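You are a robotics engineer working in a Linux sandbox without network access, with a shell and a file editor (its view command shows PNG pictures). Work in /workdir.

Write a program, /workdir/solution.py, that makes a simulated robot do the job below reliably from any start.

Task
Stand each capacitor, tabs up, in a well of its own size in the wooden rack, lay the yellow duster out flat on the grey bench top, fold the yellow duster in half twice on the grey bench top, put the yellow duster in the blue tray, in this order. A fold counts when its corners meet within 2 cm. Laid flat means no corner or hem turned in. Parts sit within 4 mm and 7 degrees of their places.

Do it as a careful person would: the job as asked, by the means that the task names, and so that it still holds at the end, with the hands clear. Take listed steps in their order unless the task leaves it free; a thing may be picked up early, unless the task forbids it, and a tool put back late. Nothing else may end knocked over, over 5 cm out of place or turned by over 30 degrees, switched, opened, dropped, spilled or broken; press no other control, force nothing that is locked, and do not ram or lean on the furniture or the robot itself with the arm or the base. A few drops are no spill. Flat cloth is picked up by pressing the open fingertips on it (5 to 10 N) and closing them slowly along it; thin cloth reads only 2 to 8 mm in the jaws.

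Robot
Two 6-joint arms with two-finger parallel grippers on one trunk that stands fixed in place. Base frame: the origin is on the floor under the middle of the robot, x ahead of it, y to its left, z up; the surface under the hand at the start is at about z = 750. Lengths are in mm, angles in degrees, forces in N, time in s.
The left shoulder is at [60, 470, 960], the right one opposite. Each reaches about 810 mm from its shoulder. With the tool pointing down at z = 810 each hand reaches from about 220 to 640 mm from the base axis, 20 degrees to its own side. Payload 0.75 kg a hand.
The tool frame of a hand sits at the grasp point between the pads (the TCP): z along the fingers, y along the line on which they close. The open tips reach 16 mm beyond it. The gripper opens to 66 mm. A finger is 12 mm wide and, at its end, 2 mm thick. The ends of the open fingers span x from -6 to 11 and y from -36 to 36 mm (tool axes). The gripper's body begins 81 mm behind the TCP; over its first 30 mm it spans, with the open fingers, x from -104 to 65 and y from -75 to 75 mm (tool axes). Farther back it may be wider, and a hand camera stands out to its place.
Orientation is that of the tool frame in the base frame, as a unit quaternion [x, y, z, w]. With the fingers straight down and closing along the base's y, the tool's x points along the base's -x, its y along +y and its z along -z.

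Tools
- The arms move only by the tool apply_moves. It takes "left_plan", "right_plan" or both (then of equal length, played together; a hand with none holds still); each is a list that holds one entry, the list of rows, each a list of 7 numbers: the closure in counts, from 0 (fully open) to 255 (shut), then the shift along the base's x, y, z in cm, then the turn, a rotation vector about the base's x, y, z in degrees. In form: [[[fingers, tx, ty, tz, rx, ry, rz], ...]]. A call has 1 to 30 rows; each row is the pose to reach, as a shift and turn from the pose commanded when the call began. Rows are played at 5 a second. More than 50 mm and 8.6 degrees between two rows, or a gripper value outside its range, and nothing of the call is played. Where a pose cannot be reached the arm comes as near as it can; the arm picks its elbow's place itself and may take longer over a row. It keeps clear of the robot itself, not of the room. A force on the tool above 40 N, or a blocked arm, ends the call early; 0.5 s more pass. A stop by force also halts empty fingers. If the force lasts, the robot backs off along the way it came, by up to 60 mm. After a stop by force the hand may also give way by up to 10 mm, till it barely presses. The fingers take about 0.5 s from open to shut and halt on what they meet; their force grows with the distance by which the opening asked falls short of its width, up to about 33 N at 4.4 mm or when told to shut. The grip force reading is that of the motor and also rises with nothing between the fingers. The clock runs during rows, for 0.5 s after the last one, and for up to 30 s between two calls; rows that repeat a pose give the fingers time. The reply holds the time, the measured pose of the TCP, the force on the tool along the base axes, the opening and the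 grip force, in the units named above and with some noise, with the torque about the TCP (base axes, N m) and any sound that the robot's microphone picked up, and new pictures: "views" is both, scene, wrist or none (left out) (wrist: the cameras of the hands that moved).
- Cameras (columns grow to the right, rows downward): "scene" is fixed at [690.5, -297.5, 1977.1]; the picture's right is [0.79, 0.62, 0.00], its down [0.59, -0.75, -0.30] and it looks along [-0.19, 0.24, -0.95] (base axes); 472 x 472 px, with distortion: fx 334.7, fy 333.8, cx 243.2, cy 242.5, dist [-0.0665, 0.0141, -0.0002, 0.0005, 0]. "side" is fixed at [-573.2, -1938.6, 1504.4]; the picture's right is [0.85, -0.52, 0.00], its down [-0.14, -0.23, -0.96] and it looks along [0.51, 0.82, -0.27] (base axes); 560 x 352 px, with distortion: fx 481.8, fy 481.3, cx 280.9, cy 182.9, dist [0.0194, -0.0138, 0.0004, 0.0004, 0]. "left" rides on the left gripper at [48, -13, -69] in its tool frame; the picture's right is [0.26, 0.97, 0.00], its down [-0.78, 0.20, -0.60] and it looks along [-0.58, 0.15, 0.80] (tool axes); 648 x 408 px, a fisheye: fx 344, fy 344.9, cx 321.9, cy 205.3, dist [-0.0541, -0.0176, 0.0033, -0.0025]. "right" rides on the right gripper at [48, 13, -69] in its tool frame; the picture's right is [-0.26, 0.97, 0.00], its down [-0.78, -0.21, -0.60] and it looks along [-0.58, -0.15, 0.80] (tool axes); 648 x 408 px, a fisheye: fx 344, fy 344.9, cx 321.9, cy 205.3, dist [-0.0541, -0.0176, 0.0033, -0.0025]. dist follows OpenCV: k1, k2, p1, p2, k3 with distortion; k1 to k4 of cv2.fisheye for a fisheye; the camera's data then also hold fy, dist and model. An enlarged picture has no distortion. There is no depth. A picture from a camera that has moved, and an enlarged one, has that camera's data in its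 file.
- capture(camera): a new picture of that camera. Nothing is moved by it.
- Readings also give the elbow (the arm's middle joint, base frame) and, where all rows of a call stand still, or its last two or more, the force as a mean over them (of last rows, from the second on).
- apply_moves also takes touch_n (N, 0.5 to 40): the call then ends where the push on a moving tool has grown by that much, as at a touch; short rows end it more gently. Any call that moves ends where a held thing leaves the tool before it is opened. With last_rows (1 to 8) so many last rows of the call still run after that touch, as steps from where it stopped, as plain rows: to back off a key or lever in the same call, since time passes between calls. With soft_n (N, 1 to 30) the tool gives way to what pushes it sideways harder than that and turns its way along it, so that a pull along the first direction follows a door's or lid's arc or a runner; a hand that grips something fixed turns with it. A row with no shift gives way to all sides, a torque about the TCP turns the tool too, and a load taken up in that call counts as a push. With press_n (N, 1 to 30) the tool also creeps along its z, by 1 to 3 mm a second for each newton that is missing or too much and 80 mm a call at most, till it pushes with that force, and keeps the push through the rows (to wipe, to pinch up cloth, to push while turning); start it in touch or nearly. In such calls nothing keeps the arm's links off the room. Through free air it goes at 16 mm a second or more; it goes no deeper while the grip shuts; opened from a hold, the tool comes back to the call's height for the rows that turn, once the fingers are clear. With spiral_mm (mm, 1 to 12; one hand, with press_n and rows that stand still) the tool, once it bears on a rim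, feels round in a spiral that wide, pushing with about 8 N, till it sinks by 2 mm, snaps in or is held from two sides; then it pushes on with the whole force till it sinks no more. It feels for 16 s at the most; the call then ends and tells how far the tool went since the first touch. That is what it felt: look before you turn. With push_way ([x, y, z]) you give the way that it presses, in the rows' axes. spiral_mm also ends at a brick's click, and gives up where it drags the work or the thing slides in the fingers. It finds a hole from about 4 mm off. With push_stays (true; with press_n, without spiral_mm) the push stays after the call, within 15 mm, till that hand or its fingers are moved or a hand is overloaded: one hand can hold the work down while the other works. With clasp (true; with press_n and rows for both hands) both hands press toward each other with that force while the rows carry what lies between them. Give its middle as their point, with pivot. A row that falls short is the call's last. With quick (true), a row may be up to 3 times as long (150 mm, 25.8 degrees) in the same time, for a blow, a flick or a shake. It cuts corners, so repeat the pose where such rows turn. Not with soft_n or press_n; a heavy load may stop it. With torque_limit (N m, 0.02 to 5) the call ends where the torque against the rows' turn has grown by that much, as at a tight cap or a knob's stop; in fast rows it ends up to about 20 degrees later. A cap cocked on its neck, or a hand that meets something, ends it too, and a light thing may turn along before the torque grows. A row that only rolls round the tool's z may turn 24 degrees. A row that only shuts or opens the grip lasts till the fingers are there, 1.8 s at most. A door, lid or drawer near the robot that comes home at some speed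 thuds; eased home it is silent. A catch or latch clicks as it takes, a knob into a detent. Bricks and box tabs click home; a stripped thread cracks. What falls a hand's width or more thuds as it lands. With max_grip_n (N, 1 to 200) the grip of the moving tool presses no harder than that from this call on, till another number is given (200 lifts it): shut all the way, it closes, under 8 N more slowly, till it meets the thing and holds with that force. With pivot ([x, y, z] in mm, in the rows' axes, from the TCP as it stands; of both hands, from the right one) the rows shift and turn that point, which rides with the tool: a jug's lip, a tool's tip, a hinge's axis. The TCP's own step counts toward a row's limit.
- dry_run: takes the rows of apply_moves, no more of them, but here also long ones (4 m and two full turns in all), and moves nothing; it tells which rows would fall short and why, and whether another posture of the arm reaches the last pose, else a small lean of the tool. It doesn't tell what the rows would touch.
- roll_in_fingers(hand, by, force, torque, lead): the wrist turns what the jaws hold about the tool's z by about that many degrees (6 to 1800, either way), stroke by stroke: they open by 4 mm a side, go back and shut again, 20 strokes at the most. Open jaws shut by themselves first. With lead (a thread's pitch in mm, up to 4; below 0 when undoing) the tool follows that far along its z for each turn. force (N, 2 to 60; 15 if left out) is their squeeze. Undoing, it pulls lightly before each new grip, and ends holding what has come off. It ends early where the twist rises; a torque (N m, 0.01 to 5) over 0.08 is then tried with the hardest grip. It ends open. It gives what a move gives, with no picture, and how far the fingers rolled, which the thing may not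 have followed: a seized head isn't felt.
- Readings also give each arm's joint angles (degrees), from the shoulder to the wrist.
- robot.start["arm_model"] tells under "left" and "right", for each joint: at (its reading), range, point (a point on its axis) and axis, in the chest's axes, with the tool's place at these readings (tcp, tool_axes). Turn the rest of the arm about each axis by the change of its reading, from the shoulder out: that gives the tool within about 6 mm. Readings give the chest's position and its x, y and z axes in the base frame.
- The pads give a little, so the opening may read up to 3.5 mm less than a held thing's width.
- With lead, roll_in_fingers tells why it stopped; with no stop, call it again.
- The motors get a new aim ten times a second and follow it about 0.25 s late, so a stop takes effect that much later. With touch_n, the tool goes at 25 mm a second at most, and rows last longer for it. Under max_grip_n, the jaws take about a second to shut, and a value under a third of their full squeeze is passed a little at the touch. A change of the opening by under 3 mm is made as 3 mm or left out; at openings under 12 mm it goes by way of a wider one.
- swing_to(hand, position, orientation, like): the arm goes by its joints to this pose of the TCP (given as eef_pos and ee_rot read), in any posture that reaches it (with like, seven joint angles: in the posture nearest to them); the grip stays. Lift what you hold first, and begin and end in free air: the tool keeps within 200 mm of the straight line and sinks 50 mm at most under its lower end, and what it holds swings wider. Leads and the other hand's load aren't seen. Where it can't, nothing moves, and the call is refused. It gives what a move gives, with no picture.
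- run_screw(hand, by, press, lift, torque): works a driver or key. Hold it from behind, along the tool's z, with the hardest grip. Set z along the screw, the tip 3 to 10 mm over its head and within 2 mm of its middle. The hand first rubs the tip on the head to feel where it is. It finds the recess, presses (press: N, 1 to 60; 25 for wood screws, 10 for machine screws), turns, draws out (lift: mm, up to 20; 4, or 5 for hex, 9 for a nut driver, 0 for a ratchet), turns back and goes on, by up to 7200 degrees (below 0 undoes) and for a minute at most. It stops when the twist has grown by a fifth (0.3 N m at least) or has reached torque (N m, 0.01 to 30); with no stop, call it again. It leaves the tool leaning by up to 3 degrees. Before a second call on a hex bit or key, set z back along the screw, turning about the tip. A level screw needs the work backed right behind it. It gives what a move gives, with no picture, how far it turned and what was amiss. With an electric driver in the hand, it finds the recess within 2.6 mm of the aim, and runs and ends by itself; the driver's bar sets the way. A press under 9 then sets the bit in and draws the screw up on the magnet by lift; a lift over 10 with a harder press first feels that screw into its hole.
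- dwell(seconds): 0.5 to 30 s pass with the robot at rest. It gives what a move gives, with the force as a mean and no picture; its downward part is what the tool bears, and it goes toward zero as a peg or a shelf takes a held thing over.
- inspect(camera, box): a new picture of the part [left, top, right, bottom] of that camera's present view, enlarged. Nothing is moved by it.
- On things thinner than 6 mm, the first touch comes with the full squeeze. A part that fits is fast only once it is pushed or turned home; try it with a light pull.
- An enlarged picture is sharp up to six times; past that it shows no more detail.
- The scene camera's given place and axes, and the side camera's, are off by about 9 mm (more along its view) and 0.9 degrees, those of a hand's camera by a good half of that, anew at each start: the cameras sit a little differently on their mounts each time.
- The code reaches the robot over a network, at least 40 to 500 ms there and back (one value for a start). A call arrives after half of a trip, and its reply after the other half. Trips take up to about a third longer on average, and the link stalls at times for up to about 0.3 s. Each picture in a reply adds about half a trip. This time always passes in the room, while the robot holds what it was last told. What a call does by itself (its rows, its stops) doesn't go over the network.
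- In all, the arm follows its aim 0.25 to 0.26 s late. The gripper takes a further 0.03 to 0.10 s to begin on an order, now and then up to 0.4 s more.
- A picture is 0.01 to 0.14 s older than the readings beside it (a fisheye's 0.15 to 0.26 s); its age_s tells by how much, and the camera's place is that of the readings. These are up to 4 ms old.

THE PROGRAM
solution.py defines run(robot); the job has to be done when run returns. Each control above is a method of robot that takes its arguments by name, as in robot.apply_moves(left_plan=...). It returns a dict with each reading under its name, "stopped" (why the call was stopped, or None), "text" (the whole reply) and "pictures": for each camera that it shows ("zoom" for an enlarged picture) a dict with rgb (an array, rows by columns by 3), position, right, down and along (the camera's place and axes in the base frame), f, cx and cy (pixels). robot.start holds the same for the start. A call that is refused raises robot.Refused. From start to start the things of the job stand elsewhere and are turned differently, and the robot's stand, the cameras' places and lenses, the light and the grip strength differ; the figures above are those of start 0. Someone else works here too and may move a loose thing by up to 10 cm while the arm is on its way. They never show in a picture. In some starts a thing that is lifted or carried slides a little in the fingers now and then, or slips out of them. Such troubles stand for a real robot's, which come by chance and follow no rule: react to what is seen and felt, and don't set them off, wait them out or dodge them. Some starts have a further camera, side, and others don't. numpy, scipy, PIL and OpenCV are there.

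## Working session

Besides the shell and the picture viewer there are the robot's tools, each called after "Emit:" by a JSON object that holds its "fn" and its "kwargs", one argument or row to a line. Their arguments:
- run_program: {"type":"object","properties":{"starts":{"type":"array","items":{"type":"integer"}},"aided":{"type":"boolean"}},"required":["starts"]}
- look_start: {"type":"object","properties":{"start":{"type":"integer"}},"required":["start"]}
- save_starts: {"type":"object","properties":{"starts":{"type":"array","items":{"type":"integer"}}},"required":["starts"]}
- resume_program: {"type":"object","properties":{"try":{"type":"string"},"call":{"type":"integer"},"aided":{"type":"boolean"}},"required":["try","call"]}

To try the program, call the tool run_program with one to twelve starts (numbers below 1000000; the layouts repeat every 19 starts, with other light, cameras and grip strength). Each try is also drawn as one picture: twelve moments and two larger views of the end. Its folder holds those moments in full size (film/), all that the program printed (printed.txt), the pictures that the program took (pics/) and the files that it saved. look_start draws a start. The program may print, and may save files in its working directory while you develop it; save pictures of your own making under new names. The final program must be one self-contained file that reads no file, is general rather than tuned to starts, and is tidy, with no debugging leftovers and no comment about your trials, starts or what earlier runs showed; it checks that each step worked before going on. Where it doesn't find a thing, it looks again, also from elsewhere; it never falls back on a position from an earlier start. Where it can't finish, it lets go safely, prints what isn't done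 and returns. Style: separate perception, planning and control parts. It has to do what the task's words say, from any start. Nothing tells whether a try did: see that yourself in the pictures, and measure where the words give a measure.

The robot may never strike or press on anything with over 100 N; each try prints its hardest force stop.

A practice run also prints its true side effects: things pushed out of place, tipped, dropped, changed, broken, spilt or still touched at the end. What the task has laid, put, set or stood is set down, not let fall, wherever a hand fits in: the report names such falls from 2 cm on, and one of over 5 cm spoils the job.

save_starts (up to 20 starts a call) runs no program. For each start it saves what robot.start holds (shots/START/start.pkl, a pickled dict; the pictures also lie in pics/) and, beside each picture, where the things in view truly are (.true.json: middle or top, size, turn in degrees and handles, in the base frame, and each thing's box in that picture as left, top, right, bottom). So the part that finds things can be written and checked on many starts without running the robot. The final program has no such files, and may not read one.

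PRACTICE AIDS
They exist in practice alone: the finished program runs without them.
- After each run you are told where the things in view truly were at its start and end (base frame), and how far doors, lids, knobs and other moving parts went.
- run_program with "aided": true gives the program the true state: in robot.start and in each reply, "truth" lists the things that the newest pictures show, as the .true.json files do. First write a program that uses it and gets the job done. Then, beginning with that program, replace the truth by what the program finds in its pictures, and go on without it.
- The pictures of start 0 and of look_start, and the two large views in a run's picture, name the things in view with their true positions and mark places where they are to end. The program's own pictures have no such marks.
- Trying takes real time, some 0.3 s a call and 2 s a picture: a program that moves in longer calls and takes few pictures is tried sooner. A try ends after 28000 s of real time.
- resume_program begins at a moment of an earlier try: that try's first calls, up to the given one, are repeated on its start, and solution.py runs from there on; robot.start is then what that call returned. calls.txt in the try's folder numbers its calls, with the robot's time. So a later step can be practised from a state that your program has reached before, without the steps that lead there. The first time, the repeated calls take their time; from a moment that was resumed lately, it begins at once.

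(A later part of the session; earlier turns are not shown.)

View /workdir/v/a.png

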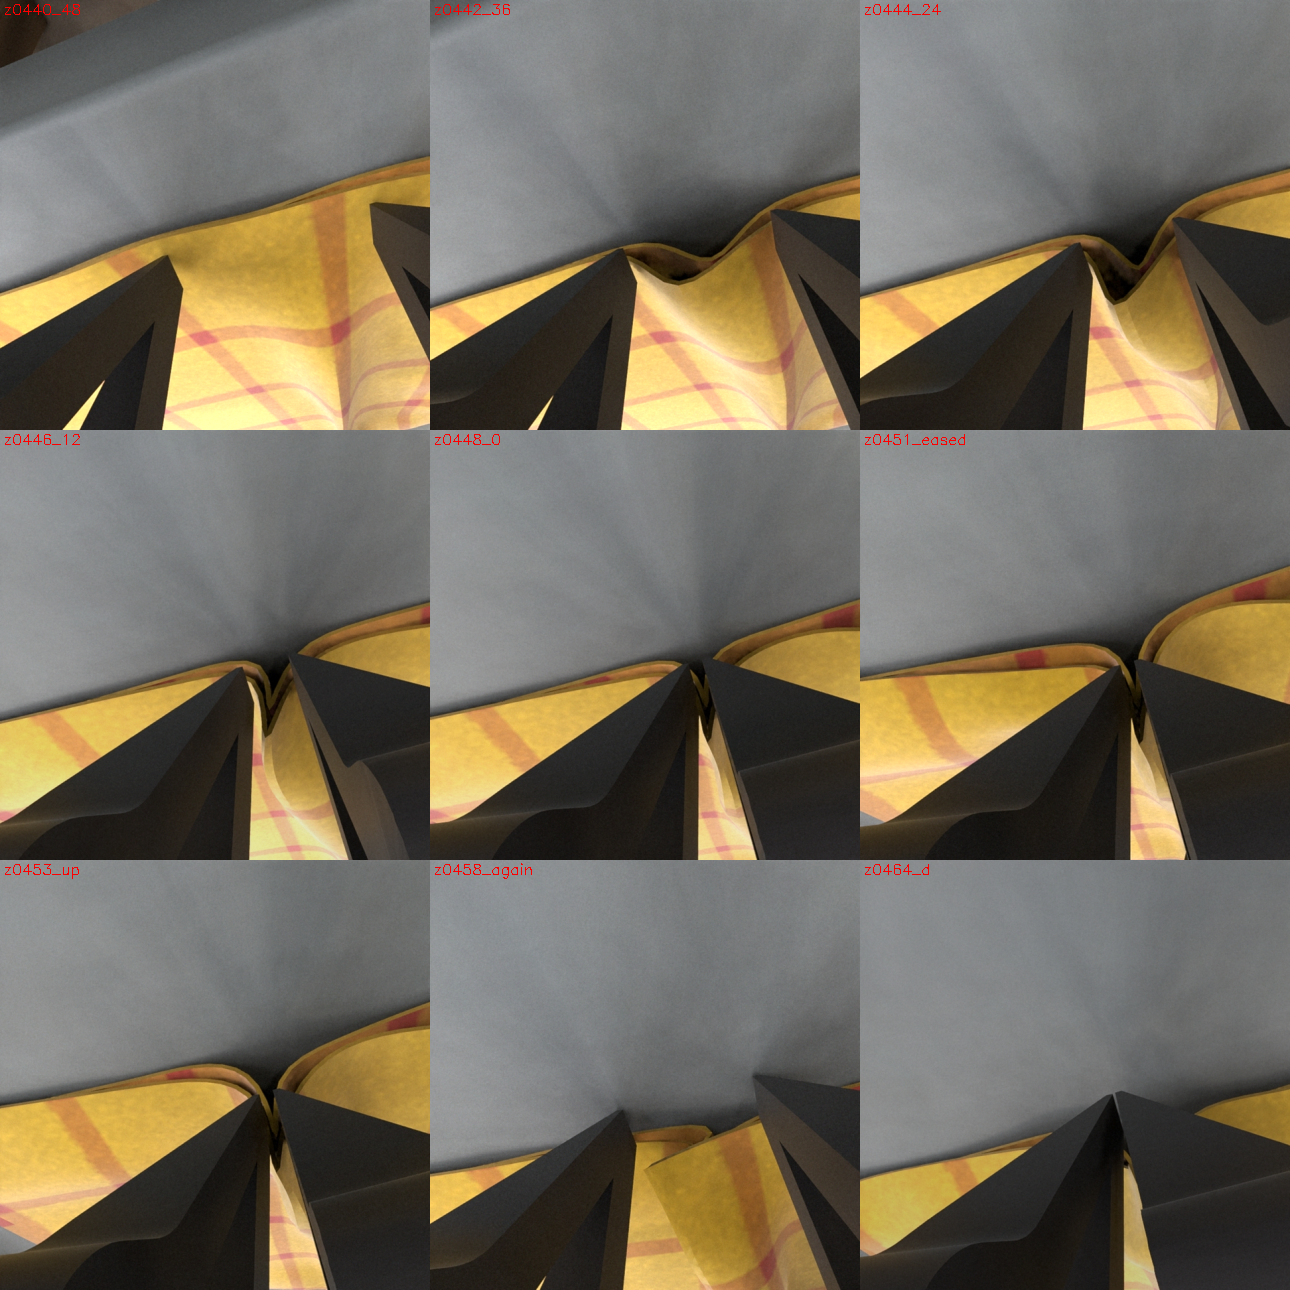

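```bash
cd /workdir && ls && wc -l src/*.py && cat src/a_head.py src/b_geometry.py
```

```text
an1.py
an10.py
an11.py
an12.py
an13.py
an14.py
an15.py
an16.py
an17.py
an18.py
an19.py
an2.py
an20.py
an21.py
an22.py
an23.py
an24.py
an25.py
an26.py
an27.py
an28.py
an29.py
an3.py
an30.py
an31.py
an32.py
an33.py
an34.py
an35.py
an36.py
an37.py
an38.py
an39.py
an4.py
an40.py
an41.py
an42.py
an43.py
an44.py
an45.py
an46.py
an5.py
an6.py
an60.py
an62.py
an7.py
an8.py
an9.py
build.py
cal.pkl
cal_0.pkl
cal_12.pkl
dev_c1.py
dev_caps.py
dev_common.py
dev_ctl.py
dev_d1.py
dev_k0.py
dev_k1.py
dev_k10.py
dev_k11.py
dev_k12.py
dev_k13.py
dev_k14.py
dev_k15.py
dev_k16.py
dev_k17.py
dev_k18.py
dev_k19.py
dev_k2.py
dev_k20.py
dev_k21.py
dev_k22.py
dev_k23.py
dev_k3.py
dev_k4.py
dev_k5.py
dev_k6.py
dev_k7.py
dev_k8.py
dev_k9.py
dev_m0.py
dev_m1.py
dev_m2.py
dev_m3.py
dev_m4.py
dev_m5.py
dev_m6.py
dev_m7.py
dev_m8.py
dev_p1.py
dev_survey.py
ed.py
geo.py
lg.sh
lib.py
mont.py
off.py
pics
rooms.pkl
runs
sheet.py
shots
solution.py
src
start0
v
    57 src/a_head.py
   295 src/b_geometry.py
   307 src/c_perception.py
   171 src/d_capacitors.py
   242 src/e_duster.py
    92 src/f_calibration.py
   262 src/g_planning.py
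   368 src/gb_duster_plans.py
   284 src/h_control.py
   120 src/j_survey.py
   185 src/k_racking.py
   306 src/l_spreading.py
    76 src/m_folding.py
  2765 total
"""Rack the capacitors, lay the duster out flat, fold it twice and put it in the tray.

Parts of this file: geometry, perception, calibration, planning, control, and the job itself.
Lengths are in mm. Angles are in radians unless a name or a comment says degrees. Poses are 4 x 4 matrices.
"""
import copy
import itertools
from dataclasses import dataclass, field, replace

import cv2
import numpy as np
from scipy import ndimage
from scipy.optimize import least_squares
from scipy.spatial import cKDTree
from scipy.spatial.transform import Rotation

BENCH_Z = 750.0
BENCH_SIZE = np.array([680.0, 1040.0])
WALL_GAP = 15.0                              # between the bench's left edge and the wall
RACK_SIZE = np.array([230.0, 130.0, 28.0])
RACK_TOP_Z = BENCH_Z + RACK_SIZE[2]
LABEL_SIZE, LABEL_Y = (26.0, 9.0), -55.6     # the coloured mark before each pair of wells
WELL_DEPTH = 20.0
WELL_PLAY = 0.3                              # a well's radius less that of its capacitor
TRAY_SIZE = np.array([280.0, 230.0, 30.0])
TRAY_FLOOR_Z = BENCH_Z + 4.0
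CARD_SIZE = np.array([193.0, 420.0, 265.0])  # the instruction card, which stands like a tent
CARD_RIDGE = 135.0                           # behind its front foot
DUSTER_SIZE = np.array([392.0, 294.0])
CHECK, STRIPE = 48.7, 8.0                    # the duster's pattern: each check has a stripe along two of its sides
CLOTH_Z = BENCH_Z + 1.5
TAB_HEIGHT = 9.0
TIP_REACH = 16.0                             # of the fingertips beyond the TCP
FULL_OPENING = 66.0
PAD = np.array([2.0, 0.0, 8.0])              # where the fingers bear on a rigid thing, in the tool frame
TIP = np.array([2.0, 0.0, TIP_REACH])        # between the fingers' ends, in the tool frame
AHEAD, RIGHTWARD, UP = np.diag([1.0, -1.0, 1.0])


@dataclass(frozen=True)
class Kind:
    """A size of capacitor, and the place of its two wells along the rack."""
    name: str
    radius: float
    height: float
    lid: float                               # radius of the dark disc that bears the tabs
    well_x: float


KINDS = (Kind('blue', 12.5, 55.0, 10.2, -87.5), Kind('white', 15.0, 62.0, 12.7, -33.5),
         Kind('silver', 17.5, 70.0, 15.2, 24.5), Kind('black', 20.0, 76.7, 20.0, 86.5))
WELLS = tuple((kind, np.array([kind.well_x, y, 0.0])) for kind in KINDS for y in (35.5, -22.5))


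class Trouble(Exception):
    """A step could not be done."""


# ======================================================================================================
# Geometry
# ======================================================================================================

def unit(vector):
    vector = np.asarray(vector, float)
    return vector / (np.linalg.norm(vector, axis=-1, keepdims=True) + 1e-12)


def turn(rotation_vector):
    return cv2.Rodrigues(np.asarray(rotation_vector, float))[0]


def turn_vector(matrix):
    return Rotation.from_matrix(matrix).as_rotvec()


def nearest_turn(matrix):
    u, _, vt = np.linalg.svd(np.asarray(matrix, float))
    return u @ vt


def make_pose(position=(0, 0, 0), axes=np.eye(3)):
    pose = np.eye(4)
    pose[:3, :3], pose[:3, 3] = axes, position
    return pose


def small_pose(change):
    """The pose of a shift (mm) and a rotation vector (degrees)."""
    return make_pose(change[:3], turn(np.radians(change[3:6])))


def pose_change(pose):
    return np.r_[pose[:3, 3], np.degrees(turn_vector(pose[:3, :3]))]


def level_pose(x, y, z, yaw):
    return make_pose((x, y, z), turn((0, 0, yaw)))


def yaw_of(pose):
    return np.arctan2(pose[1, 0], pose[0, 0])


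def inverse(pose):
    return make_pose(-pose[:3, :3].T @ pose[:3, 3], pose[:3, :3].T)


def carry(pose, points):
    return np.asarray(points, float) @ pose[:3, :3].T + pose[:3, 3]


def shifted(pose, shift):
    return make_pose(pose[:3, 3] + shift, pose[:3, :3])


def lifted(pose, height):
    return shifted(pose, height * UP)


def at_level(pose, z):
    return lifted(pose, z - pose[2, 3])


def blend(first, second, share):
    swing = turn_vector(second[:3, :3] @ first[:3, :3].T)
    return make_pose(first[:3, 3] + share * (second[:3, 3] - first[:3, 3]), turn(share * swing) @ first[:3, :3])


def tool_axes(yaw=0.0, lean=0.0, roll=0.0):
    """Fingers down with the camera facing `yaw`, the tips swung forward by `lean` and to the left by `roll` (degrees)."""
    yaw, lean, roll = np.radians([yaw, lean, roll])
    return turn((0, 0, yaw)) @ turn((0, -lean, 0)) @ turn((roll, 0, 0)) @ np.diag([-1.0, 1.0, -1.0])


def heading(angle):
    return np.stack([np.cos(angle), np.sin(angle), np.zeros_like(angle)], -1)


def bearing(vector):
    return np.arctan2(vector[1], vector[0])


def wrapped(angle, period=2 * np.pi):
    return (angle + period / 2) % period - period / 2


def at_height(points, z):
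    points = np.asarray(points, float)
    return np.concatenate([points[..., :2], np.broadcast_to(z, points.shape[:-1])[..., None]], -1)


def flat_distance(first, second):
    return np.linalg.norm(np.asarray(first)[..., :2] - np.asarray(second)[..., :2], axis=-1)


def crossing(origins, rays):
    """The point nearest to several rays, and by how much the worst one misses it."""
    across = np.eye(3) - rays[:, :, None] * rays[:, None]
    point = np.linalg.solve(across.sum(0) + 1e-9 * np.eye(3), np.einsum('nij,nj->i', across, origins))
    return point, np.linalg.norm(np.einsum('nij,nj->ni', across, point - origins), axis=1).max()


def box_corners(size):
    """The four corners of a rectangle about the origin, anticlockwise."""
    return np.array([[1, 1, 0], [-1, 1, 0], [-1, -1, 0], [1, -1, 0]]) * np.r_[size[:2], 0] / 2


def outside(gaps):
    """Signed distance from a solid, given the distances past each of its perpendicular faces."""
    return np.linalg.norm(np.maximum(gaps, 0), axis=-1) + np.minimum(gaps.max(-1), 0)


class View:
    """A picture and the camera that took it; `pose` has the picture's right, down and along as its axes."""

    def __init__(self, picture):
        self.rgb = np.asarray(picture['rgb'], np.float32)
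        axes = nearest_turn(np.array([picture['right'], picture['down'], picture['along']]).T)
        self.pose = make_pose(picture['position'], axes)
        self.focal = np.array([picture['f'], picture.get('fy', picture['f'])])
        self.centre = np.array([picture['cx'], picture['cy']])
        self.model = picture.get('model')
        self.dist = np.asarray(picture.get('dist', ()), float)
        self.size = np.array(self.rgb.shape[1::-1])

    @property
    def position(self):
        return self.pose[:3, 3]

    def placed(self, pose):
        view = copy.copy(self)
        view.pose = pose
        return view

    def _distort(self, local):
        k = self.dist
        if self.model == 'fisheye':
            radius = np.hypot(local[..., 0], local[..., 1]) + 1e-9
            angle = np.arctan2(radius, local[..., 2])
            a2 = np.minimum(angle, 1.25) ** 2
            return local[..., :2] * (angle * (1 + a2 * (k[0] + a2 * (k[1] + a2 * (k[2] + a2 * k[3])))) / radius)[..., None]
        flat = local[..., :2] / np.maximum(local[..., 2:], 1e-3)
        if self.model is None:
            return flat
        x, y = flat[..., 0], flat[..., 1]
        r2 = np.minimum(x * x + y * y, 2.0)
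        gain = 1 + r2 * (k[0] + r2 * (k[1] + r2 * k[4]))
        return np.stack([x * gain + 2 * k[2] * x * y + k[3] * (r2 + 2 * x * x),
                         y * gain + k[2] * (r2 + 2 * y * y) + 2 * k[3] * x * y], -1)

    def project(self, points):
        local = (np.asarray(points, float) - self.position) @ self.pose[:3, :3]
        return self._distort(local) * self.focal + self.centre

    def rays(self, pixels):
        wanted = (np.asarray(pixels, float) - self.centre) / self.focal
        guess = wanted.copy()
        for _ in range(12):
            if self.model == 'fisheye':
                angle = np.linalg.norm(guess, axis=-1, keepdims=True) + 1e-9
                local = np.concatenate([guess / angle * np.sin(angle), np.cos(angle)], -1)
            else:
                local = at_height(guess, 1.0)
            guess = guess + wanted - self._distort(local)
        return unit(local) @ self.pose[:3, :3].T

    def on_level(self, pixels, z):
        rays = self.rays(pixels)
        return self.position + rays * ((z - self.position[2]) / np.minimum(rays[..., 2], -1e-3))[..., None]

    def shows(self, points, margin=2):
        pixels = self.project(points)
        return np.all((pixels >= margin) & (pixels <= self.size - 1 - margin), -1)

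    def sample(self, points, image=None):
        """The image's values at a two-dimensional array of points; zero outside of the picture."""
        pixels = np.clip(self.project(points), -9, 9999).astype(np.float32)
        image = self.rgb if image is None else np.asarray(image, np.float32)
        return cv2.remap(image, pixels[..., 0], pixels[..., 1], cv2.INTER_LINEAR)

    def covered_by(self, points):
        """Mask of the picture's part within the outline of these points."""
        mask = np.zeros(self.rgb.shape[:2], np.uint8)
        pixels = np.clip(self.project(points), -5000, 5000).reshape(-1, 2)
        cv2.fillConvexPoly(mask, cv2.convexHull(np.round(pixels).astype(np.int32)), 1)
        return mask > 0

    def box_round(self, points, least=40):
        """A square part of the picture that holds these points, as far as it can."""
        pixels = np.clip(self.project(points).reshape(-1, 2), 0, self.size)
        half = np.clip(np.ptp(pixels, axis=0).max() / 2, least, self.size.min() / 2 - 1)
        middle = np.clip((pixels.min(0) + pixels.max(0)) / 2, half, self.size - half)
        return [int(value) for value in np.r_[middle - half, middle + half]]


class Grid:
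    """A level raster of points; columns run along its own x and rows along its own y."""

    def __init__(self, pose, size, step):
        self.pose, self.step = pose, step
        self.half = np.round(np.asarray(size[:2], float) / 2 / step)
        x, y = np.meshgrid(*(np.arange(-half, half + 1) * step for half in self.half))
        self.local = np.stack([x, y, np.zeros_like(x)], -1)
        self.points = carry(pose, self.local)

    def point(self, cells):
        return carry(self.pose, at_height((np.asarray(cells, float) - self.half) * self.step, 0.0))

    def cell(self, points):
        return carry(inverse(self.pose), points)[..., :2] / self.step + self.half


class Chain:
    """The six moving joints of an arm, as the robot describes them."""
    JOINTS = [0, 1, 3, 4, 5, 6]

    def __init__(self, model, chest):
        self.zero = np.radians(np.array(model['at'])[self.JOINTS])
        self.limits = np.radians(np.array(model['range'])[self.JOINTS])
        self.points = np.array(model['point'])[self.JOINTS] + chest
        self.axes = unit(np.array(model['axis'])[self.JOINTS])
        self.tool = make_pose(np.array(model['tcp']) + chest, nearest_turn(np.array(model['tool_axes']).T))
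        self.shoulder = self.points[1]

    def forward(self, joints):
        """The tool's pose, the Jacobian and a point on each joint's axis."""
        pose, axes, points = np.eye(4), np.empty((6, 3)), np.empty((6, 3))
        for i in range(6):
            axes[i], points[i] = pose[:3, :3] @ self.axes[i], carry(pose, self.points[i])
            swing = turn(self.axes[i] * (joints[i] - self.zero[i]))
            pose = pose @ make_pose(self.points[i] - swing @ self.points[i], swing)
        pose = pose @ self.tool
        return pose, np.vstack([np.cross(axes, pose[:3, 3] - points).T, axes.T]), points

    def pose(self, joints):
        return self.forward(joints)[0]

    def weight_torques(self, joints):
        """Roughly what each joint bears of the arm's own weight (N m)."""
        _, jacobian, points = self.forward(joints)
        links = ((1, 1.3, (points[1] + points[2]) / 2), (2, 1.2, (points[2] + points[4]) / 2),
                 (3, 0.6, points[4]), (4, 1.0, points[5]))
        torques = np.zeros(6)
        for last, mass, middle in links:
            moments = np.cross((middle - points[:last + 1]) / 1000, -9.81 * mass * UP)
            torques[:last + 1] += np.sum(moments * jacobian[3:, :last + 1].T, 1)
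        return torques

    def backward(self, pose, seed):
        """The joints near `seed` that give this pose, or None."""
        joints = np.array(seed, float)
        for _ in range(40):
            reached, jacobian, _ = self.forward(joints)
            miss = np.r_[pose[:3, 3] - reached[:3, 3], 200 * turn_vector(pose[:3, :3] @ reached[:3, :3].T)]
            if np.abs(miss).max() < 0.02:
                return joints
            jacobian[3:] *= 200
            step = np.linalg.solve(jacobian.T @ jacobian + 4 * np.eye(6), jacobian.T @ miss)
            joints += step * min(1.0, 0.4 / np.abs(step).max())
        return None

    def direct(self, pose):
        """The joints for this pose with the elbow up and the wrist bent down, or None; limits aren't checked."""
        wrist = carry(pose @ inverse(self.tool), self.points[4])
        upper, fore = self.points[2] - self.shoulder, self.points[4] - self.points[2]
        lengths = np.linalg.norm(upper), np.linalg.norm(fore), np.linalg.norm(wrist - self.shoulder)
        if not 60 < lengths[2] < lengths[0] + lengths[1] - 1:
            return None

        def slopes(a, b, reach):
            rise = np.arcsin(reach[2] / np.linalg.norm(reach))
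            c = np.linalg.norm(reach)
            return rise + np.arccos((a * a + c * c - b * b) / (2 * a * c)), np.arccos((a * a + b * b - c * c) / (2 * a * b))

        was, now = self.points[4] - self.shoulder, wrist - self.shoulder
        (raised_was, bend_was), (raised, bend) = slopes(*lengths[:2], was), slopes(*lengths[:2], now)
        joints = self.zero.copy()
        joints[:3] += [wrapped(bearing(now) - bearing(was)) * self.axes[0, 2], raised_was - raised, bend_was - bend]
        joints[3:] = 0.0
        straight, jacobian, _ = self.forward(joints)
        roll, pitch, spin = jacobian[3:, 3:].T
        frame = np.array([roll, pitch, np.cross(roll, pitch)]).T
        wanted = nearest_turn(frame.T @ pose[:3, :3] @ straight[:3, :3].T @ frame)
        bent = np.arccos(np.clip(wanted[0, 0], -1, 1))
        joints[3:] = (np.arctan2(wanted[1, 0], -wanted[2, 0]), bent,
                      np.arctan2(wanted[0, 1], wanted[0, 2]) * np.sign(roll @ spin))
        return self.backward(pose, joints)

    def margin(self, joints):
        """How far the nearest joint is from its limit."""
        return min(np.min(joints - self.limits[:, 0]), np.min(self.limits[:, 1] - joints))
```

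```bash
cd /workdir && cat src/m_folding.py && cat dev_m8.py
```

```text
# ======================================================================================================
# The job: folding the duster, and putting it away
# ======================================================================================================

TWO_LAYERS = 2.9                             # the least opening of fingers that hold a pleat of two layers
FOLDED_Z = CLOTH_Z + 7.0


def aim_as_planned(rig, room, plan, lies_right, level=CLOTH_Z):
    """Sees that the duster lies right and takes the hands over their places, anew if it is moved meanwhile."""
    for _ in range(4):
        footprint = look_afresh(rig, room, level)
        if not lies_right(footprint):
            raise Trouble('its outline is not as it should be')
        touches = plan(room, rig.arms, footprint)
        if aim(rig, touches, footprint):
            return touches
    raise Trouble('the hands do not see the duster where it should be')


def fold_away(rig, room):
    """Lifts the duster by the middles of its long edges, and lays the halves down together, away from the robot."""
    touches = aim_as_planned(rig, room, first_fold_touches, lies_flat)
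    rise, lay = first_fold_routes(room, touches)
    pinch_up(rig, touches, 9)
    carry_duster(rig, rise, 110)
    carry_duster(rig, lay, 110)
    release(rig, *rig.arms)


def fold_rightward(rig, room):
    """Lifts the halved duster by the middles of its crease and its open edge, and lays it down toward the tray."""
    touches = aim_as_planned(rig, room, second_fold_touches, lies_halved)
    rise, lay = second_fold_routes(room, touches)
    pinch_up(rig, touches, (11, 9))
    if rig.right.opening < TWO_LAYERS:
        raise Trouble('the fingers have missed the lower layer')
    carry_duster(rig, rise, 110)
    carry_duster(rig, lay, 100)
    release(rig, *rig.arms)


def draw_into_tray(rig, room):
    """Draws the folded duster into the tray; if it slips from the fingers on the way, it is gripped again."""
    arm = rig.right
    for play in (0.0, 15.0, 15.0):
        touches = aim_as_planned(rig, room, crease_touches, lambda footprint: lies_quartered(footprint, play), FOLDED_Z)
        route = tray_route(room, touches[0])
        try:
            pinch_up(rig, touches, 9)
            carry_duster(rig, {arm: route}, 110)
        except Trouble as trouble:
            if holds_cloth(arm):
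                raise
            print(f'Gripping the folded duster again: {trouble}.')
        rig.grip({arm: 20.0})
        lift_off(rig, arm)
        footprint = look_afresh(rig, room, FOLDED_Z + TRAY_FLOOR_Z - BENCH_Z)
        if room.in_tray(footprint.points, margin=4).all() and lies_quartered(footprint, 10):
            return
    raise Trouble('it does not come to lie in the tray')


def fold_and_stow(rig, room):
    """Lays the duster out, folds it twice and puts it in the tray; if it comes out wrong, all that is done anew."""
    for _ in range(6):
        lay_out_flat(rig, room)
        try:
            fold_away(rig, room)
            fold_rightward(rig, room)
            return draw_into_tray(rig, room)
        except Trouble as trouble:
            print(f'Laying the duster out anew: {trouble}.')
    raise Trouble('the duster does not fold neatly')
def zoom(a,tag=''):
    v=rig.look(a,carry(a.pose,TIP)+30*box_corners(np.array([2.,2]))+5*UP+(-8,0,0)); save_view(v,f'z{SPY.before+len(SPY.log):04d}_{tag}.png')
def test(depth,F,S,op=48.):
    fp=look_at_duster(rig,room); tl,tr=ts=second_fold_touches(room,rig.arms,fp); tr.point[1]=20.; tr.point[0]+=depth-7.5; tr.opening=op
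    c=tc(); o=np.argsort(c[:,1]); hover(rig,ts)
    press_on(rig,ts,(11,F)); gather(rig,[tl],11); print('   ',hands()); c=tc(True); zoom(R,'48')
    way=unit(at_height(tl.point-tr.point,0.)); s0=0
    for a,b in ((48,36),(36,24),(24,12),(12,0)):
        ops=np.r_[a,np.linspace(a,b,4)[1:]]; ss=s0+np.linspace(0,S,5)[1:]; s0=ss[-1]
        lp=[within_reach(L.model,carry(tl.pose(6),TIP)+(s+6)*way,tl.pose()[:3,:3]) for s in ss]; rp=[shifted(tr.pose(),s*way) for s in ss]
        r=rig.press({L:lp,R:rp},(0,F),[(0,x) for x in ops]); zoom(R,str(b)); print(b,r['stopped'],hands(),R.grip_force,I((tc()-c)[o,:2]))
    for f in (2,-1): rig.press({R:[rp[-1]]*3},f)
    zoom(R,'eased'); tr.point=tr.point+s0*way
    rig.go(R,tr.pose(12),speed=40,free=False); zoom(R,'up'); print(hands())
    rig.go(R,tr.pose(5),speed=40,free=False); rig.grip({R:30.}); tr.point=tr.point-6*way; tr.opening=30.; tr.lean=12.
    press_on(rig,[tr],5); zoom(R,'again'); slide_along(rig,[tr],[0]*3,5,[[15],[0],[0]]); print('again',hands())
    for f in (2,-1): slide_along(rig,[tr],[0]*3,f)
    rig.move({L:[shifted(L.pose,(-10,0,25))],R:[shifted(R.pose,(-10,0,30))]},speed=50,free=False); zoom(R,'d'); print('again',hands(),I((tc()-c)[o,:2]))
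def run(robot):
    begin(robot,'066_start13/folded'); gauge(); test(9,7,14)
```

```bash
cd /workdir && cat src/l_spreading.py
```

```text
# ======================================================================================================
# The job: looking at the duster, and what the fingers do on it
# ======================================================================================================

def look_at_duster(rig, room, level=CLOTH_Z, view=None):
    """The duster's footprint from the scene camera; the hands' cameras fill in what their arms hide."""
    def masked(view, hidden):
        return view, hidden | view.covered_by(np.vstack([rack_points(room.rack, 2), at_height(rack_points(room.rack, 2), BENCH_Z)]))

    view = view or rig.overview()
    whole = Footprint([masked(view, hidden_by_arms(rig, view))], Grid(at_level(room.bench, level), BENCH_SIZE + (60, 0), 3.0))
    if not whole.cloth.any():
        raise Trouble('the duster is not in sight')
    low, high = whole.points.min(0) - 45, whole.points.max(0) + 45
    grid = Grid(make_pose((low + high) / 2), high - low, 1.0)
    view = rig.overview(np.vstack(whole.outlines)[:, None] + circle(25, 8)[0])
    pictures = [masked(view, hidden_by_arms(rig, view))]
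    footprint = Footprint(pictures, grid)
    if len(footprint.unseen_border()) > 20:
        footprint = Footprint(pictures + [masked(*hand_view(rig, arm)) for arm in rig.arms], grid)
    return footprint


def holds_cloth(arm):
    return arm.closure == closure_for(0) and arm.opening > 0.9


def check_holds(*arms):
    if not all(holds_cloth(arm) for arm in arms):
        raise Trouble('the duster is not in the fingers')


def carry_duster(rig, routes, speed=150.0):
    rig.move(routes, speed=speed, spin=40.0, free=False)
    check_holds(*routes)


def high_pose(arm, pose, height=TRAVEL_Z):
    """The pose above this one from which an empty hand passes over everything."""
    tip = carry(pose, TIP)
    high = within_reach(arm.model, at_height(tip, max(height, tip[2])), pose[:3, :3])
    return pose if high is None else high


def go_empty(rig, goals):
    """Takes empty hands to these poses, over the things on the bench."""
    rig.move({arm: [high_pose(arm, arm.pose), *joint_route(arm, high_pose(arm, arm.pose), high_pose(arm, pose)), pose]
              for arm, pose in goals.items()}, speed=220.0, spin=55.0)


def stand_back(rig, *arms):
    for arm in arms or rig.arms:
        arm.closure = min(arm.closure, closure_for(30))
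    go_empty(rig, {arm: resting_pose(arm.side) for arm in arms or rig.arms})


def look_afresh(rig, room, level=CLOTH_Z):
    """Takes the hands out of the way, follows the tray and the rack if these have been moved, and finds the duster."""
    stand_back(rig)
    view = rig.overview()
    follow_furniture(rig, room, view)
    return look_at_duster(rig, room, level, view)


def hover(rig, touches):
    for touch in touches:
        touch.arm.closure = closure_for(touch.opening)
    go_empty(rig, {touch.arm: touch.hover() for touch in touches})


def aim(rig, touches, footprint, window=80):
    """Takes the hands over their places, and corrects these by their own cameras; tells if the duster is still there."""
    hover(rig, touches)
    drifts = [footprint.drift(*hand_view(rig, touch.arm), touch.point, window) for touch in touches]
    seen = [drift for drift in drifts if drift is not None]
    for touch, drift in zip(touches, drifts if seen else ()):
        touch.point = touch.point + (seen[0] if drift is None else drift)
    return bool(seen)


def press_on(rig, touches, force):
    rig.move({touch.arm: [touch.pose(15), touch.pose(4)] for touch in touches}, speed=80, free=False)
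    rig.press({touch.arm: [touch.pose()] * 3 for touch in touches}, force)


def slide_along(rig, touches, shares, force, openings=None):
    return rig.press({touch.arm: [touch.pose(0, share) for share in shares] for touch in touches}, force, openings)


def gather(rig, touches, force):
    """Closes the pressed fingertips slowly along the duster, and eases the push so that they shut on the pleats."""
    rows = np.outer(np.linspace(1, 0, 9)[1:], [touch.opening for touch in touches])
    for _ in range(4):                       # a call ends early when the cloth gives way between the fingers
        rows = rows[min(len(rows) - 1, np.sum(rows.max(1) > max(touch.arm.opening for touch in touches) - 2)):]
        if not slide_along(rig, touches, ramp(-rows[:, 0], -touches[0].opening, -18), force, rows)['stopped']:
            break
    for lighter in (2, -1):
        slide_along(rig, touches, [1] * 3, lighter)


def pinch_up(rig, touches, force):
    """Gathers a pleat in each hand, and lifts the pleats a little."""
    press_on(rig, touches, force)
    gather(rig, touches, force)
    carry_duster(rig, {touch.arm: [touch.pose(12, 1)] for touch in touches}, speed=30)


def lift_off(rig, *arms):
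    rig.move({arm: [high_pose(arm, shifted(arm.pose, 22 * (UP - arm.pose[:3, 2])), 0.0)] for arm in arms}, speed=100, free=False)


def open_pleats(rig, touches):
    """Sets the pleats down, and opens the pressed fingers to draw them flat."""
    press_on(rig, touches, 4)
    opening = touches[0].opening
    slide_along(rig, touches, np.r_[np.linspace(0, 1, 7)[1:], 1, 1], 4, np.r_[np.linspace(8, opening, 6)[1:], [opening] * 3])
    rig.press({touch.arm: [touch.arm.pose] * 2 for touch in touches}, 0)
    lift_off(rig, *(touch.arm for touch in touches))


def drag(rig, touches):
    """Slides the duster along under the pressed fingertips."""
    hover(rig, touches)
    press_on(rig, touches, 2)
    rows = int(max(np.linalg.norm(touch.slide) for touch in touches) / 9) + 2
    slide_along(rig, touches, np.r_[np.linspace(0, 1, rows)[1:], 1, 1], 2)
    lift_off(rig, *(touch.arm for touch in touches))


def release(rig, *arms):
    rig.grip({arm: 30.0 for arm in arms})
    lift_off(rig, *arms)


# ======================================================================================================
# The job: laying the duster out flat
# ======================================================================================================

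def hang_up(rig, room, arm):
    """Lifts the duster by one hand till it hangs free, while the other one makes ready below."""
    other, pose = rig.other(arm), hanging_pose(room, arm)
    other.closure = 0.0
    start = high_pose(arm, arm.pose, 900.0)
    carry_duster(rig, {arm: [start, *joint_route(arm, start, pose)]}, speed=180)
    go_empty(rig, {other: side_views(room, other, arm.tip - 430 * UP)[0]})


def look_at_hang(rig, room, holder):
    """The free hand looks at the hanging duster from several sides; gives its silhouettes and its lowest tip."""
    arm, tip = rig.other(holder), holder.tip - 430 * UP
    for _ in range(2):
        silhouettes, poses = [], side_views(room, arm, tip)
        for pose in min((poses, poses[::-1]), key=lambda order: separation(order[0], arm.pose)[1]):
            rig.go(arm, pose, speed=200, spin=45)
            silhouettes.append(Silhouette(*hand_view(rig, arm), holder.tip))
        tip, former = lowest_tip(silhouettes, holder.tip), tip
        if tip[2] < former[2] + 60:
            break
    return silhouettes, tip


def take_lowest_corner(rig, room, holder):
    """The free hand grips the corner that hangs lowest; after a miss it comes from another side."""
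    arm, tried = rig.other(holder), []
    for _ in range(3):
        grips = lowest_grips(room, arm, *look_at_hang(rig, room, holder))
        if not grips:
            break
        point, yaw = min(grips, key=lambda grip: any(abs(grip[1] - former) < 20 for former in tried))
        rig.go(arm, level_hand(arm, point, 100, yaw), speed=200, spin=45)
        rig.go(arm, level_hand(arm, point, -5, yaw), speed=90)
        rig.grip({arm: 0.0})
        if holds_cloth(arm):
            return
        arm.closure = 0.0
        tried.append(yaw)
        rig.go(arm, level_hand(arm, point, 130, yaw))
    raise Trouble('the fingers miss the lowest corner')


def hold_level(rig, room, holder, x, z, yaws):
    """Brings the two hands, one above the other, to the same height, with the duster just slack between them."""
    arms, middle = rig.arms, lane(room)[1] + 20
    span = 0.93 * np.linalg.norm(holder.tip - rig.other(holder).tip)
    half_way = {arm: np.r_[x - 40, middle + arm.sign * 0.35 * span, z + 70 + (0.33 if arm is holder else -0.33) * span,
                           -75 * arm.sign, 65] for arm in arms}
    stops = [[np.r_[arm.tip, degrees_of(arm.pose[:3, 2]), 85] for arm in arms], [half_way[arm] for arm in arms],
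             [np.r_[x, middle + arm.sign * span / 2, z, yaw, 35] for arm, yaw in zip(arms, yaws)]]
    carry_duster(rig, pair_routes(room, arms, stops))
    return span


def hold_by_diagonal(rig, room, holder):
    """Passes the duster from hand to hand till they hold opposite corners; gives the upper hand, and how often it was passed."""
    for passes in range(5):
        hang_up(rig, room, holder)
        take_lowest_corner(rig, room, holder)
        if np.linalg.norm(rig.left.tip - rig.right.tip) > 0.78 * np.hypot(*DUSTER_SIZE):
            return holder, passes
        hold_level(rig, room, holder, lane(room)[0] + 140, 1100.0, (-55, 55))
        rig.grip({holder: FULL_OPENING})
        rig.go(holder, shifted(holder.pose, (0, 120 * holder.sign, 30)))
        holder = rig.other(holder)
    raise Trouble('the duster does not hang out')


def lay_from_diagonal(rig, room, holder, keeper):
    """Lays the duster down as two triangles whose tips trail; gives the pinch for one of these, and the footprint."""
    near, middle = lane(room)
    yaws = [(10 if arm is keeper else -55) * arm.sign for arm in rig.arms]
    span = hold_level(rig, room, holder, near + 220, 1060.0, yaws)
    right = middle - (235 if keeper is rig.left else 205)
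    path = ((220, 1060, 35), (310, 1010, 35), (290, 950, 30), (190, 880, 20), (90, 815, 10), (20, 775, 5))
    carry_duster(rig, pair_routes(room, rig.arms, [
        [(near + x, right + (arm is rig.left) * span, z, yaw, lean) for arm, yaw in zip(rig.arms, yaws)] for x, z, lean in path]))
    footprint = look_at_duster(rig, room)
    touch = apex_touch(room, rig.arms, footprint, keeper)
    if touch is None:
        raise Trouble('no third corner of the duster lies open')
    return touch, footprint


def raise_edge(rig, room):
    """Lifts the duster by the short edge between the hands till it hangs free."""
    (near, middle), (left, right) = lane(room), rig.arms
    centre, yaw = (left.tip + right.tip) / 2, degrees_of(left.tip - right.tip) - 90
    start = [np.r_[arm.tip + 30 * UP, degrees_of(arm.pose[:3, 1]) - 90, 25] for arm in rig.arms]
    stops = [start, abreast(*centre[:2], 880, 35, 0.7 * yaw), abreast(near + 140, middle, 1060, 55, 0.1 * yaw),
             abreast(near + 12, middle, 1150, 70)]
    carry_duster(rig, pair_routes(room, rig.arms, stops))


def lay_away(rig, room):
    """Lays the hanging duster out away from the robot, after a stroke over the bench that unrolls its free corners."""
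    near, middle = lane(room)

    def along(*path):
        return pair_routes(room, rig.arms, [abreast(near + x, middle, z, lean) for x, z, lean in path])

    carry_duster(rig, along((12, 1150, 70), (30, 1110, 70), (110, 1050, 70), (330, 1030, 70), (300, 1100, 72), (240, 1150, 72), (12, 1150, 70)), 200)
    touches = far_edge_touches(room, rig.arms)
    end = touches[0].point[0] - near
    carry_duster(rig, along((12, 1150, 70), (22, 1118, 70), (52, 1080, 70), (end - 170, 945, 60), (end - 45, 810, 42), (end - 10, 775, 38)), 130)
    open_pleats(rig, touches)
    drag(rig, smoothing_touches(room, rig.arms, look_afresh(rig, room)))


def take_by_short_edge(rig, room, footprint):
    """Gets from any heap to a pleat in each hand, at the two ends of a short edge.

    Only a pleat that was pinched on a flat corner lets that corner lie flat again, so it takes two such.
    """
    touch = first_touch(room, rig.arms, footprint)
    hover(rig, [touch])
    pinch_up(rig, [touch], 7)
    for lays in range(5):
        holder, passes = hold_by_diagonal(rig, room, touch.arm)
        keeper = holder if lays > 0 and passes == 0 else None
        touch, footprint = lay_from_diagonal(rig, room, holder, keeper)
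        other = rig.other(touch.arm)
        release(rig, *([touch.arm] if other is keeper else rig.arms))
        if other is not keeper:
            stand_back(rig, other)
        if not aim(rig, [touch], footprint):
            raise Trouble('the duster is not where it was')
        pinch_up(rig, [touch], 7)
        if other is keeper:
            return
    raise Trouble('the duster does not open out')


def put_down(rig, room):
    """Lets the duster down on the bench anyhow, if a hand holds it."""
    holder = max(filter(holds_cloth, rig.arms), key=lambda arm: arm.tip[2], default=None)
    if holder is not None:
        other, (near, middle), sign = rig.other(holder), lane(room), holder.sign
        rig.grip({other: FULL_OPENING})
        stand_back(rig, other)
        route = single_route(room, holder, [(near + 240, middle - 70 * sign, 1220, -50 * sign, 60),
                                            (near + 45, middle + 100 * sign, 775, -50 * sign, 10)])
        start = high_pose(holder, holder.pose, 900.0)
        rig.move({holder: [start, *joint_route(holder, start, route[0]), *route]}, free=False)
        release(rig, holder)


def lay_out_flat(rig, room):
    for attempt in range(8):
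        try:
            put_down(rig, room)
            footprint = look_afresh(rig, room)
            if lies_flat(footprint):
                return
            touches = far_corner_touches(room, rig.arms, footprint) if attempt % 3 else None
            if touches is None:
                take_by_short_edge(rig, room, footprint)
            elif aim(rig, touches, footprint):
                pinch_up(rig, touches, 7)
            else:
                continue
            raise_edge(rig, room)
            lay_away(rig, room)
        except Trouble as trouble:
            print(f'Taking the duster up anew: {trouble}.')
    raise Trouble('the duster does not lie flat')
```

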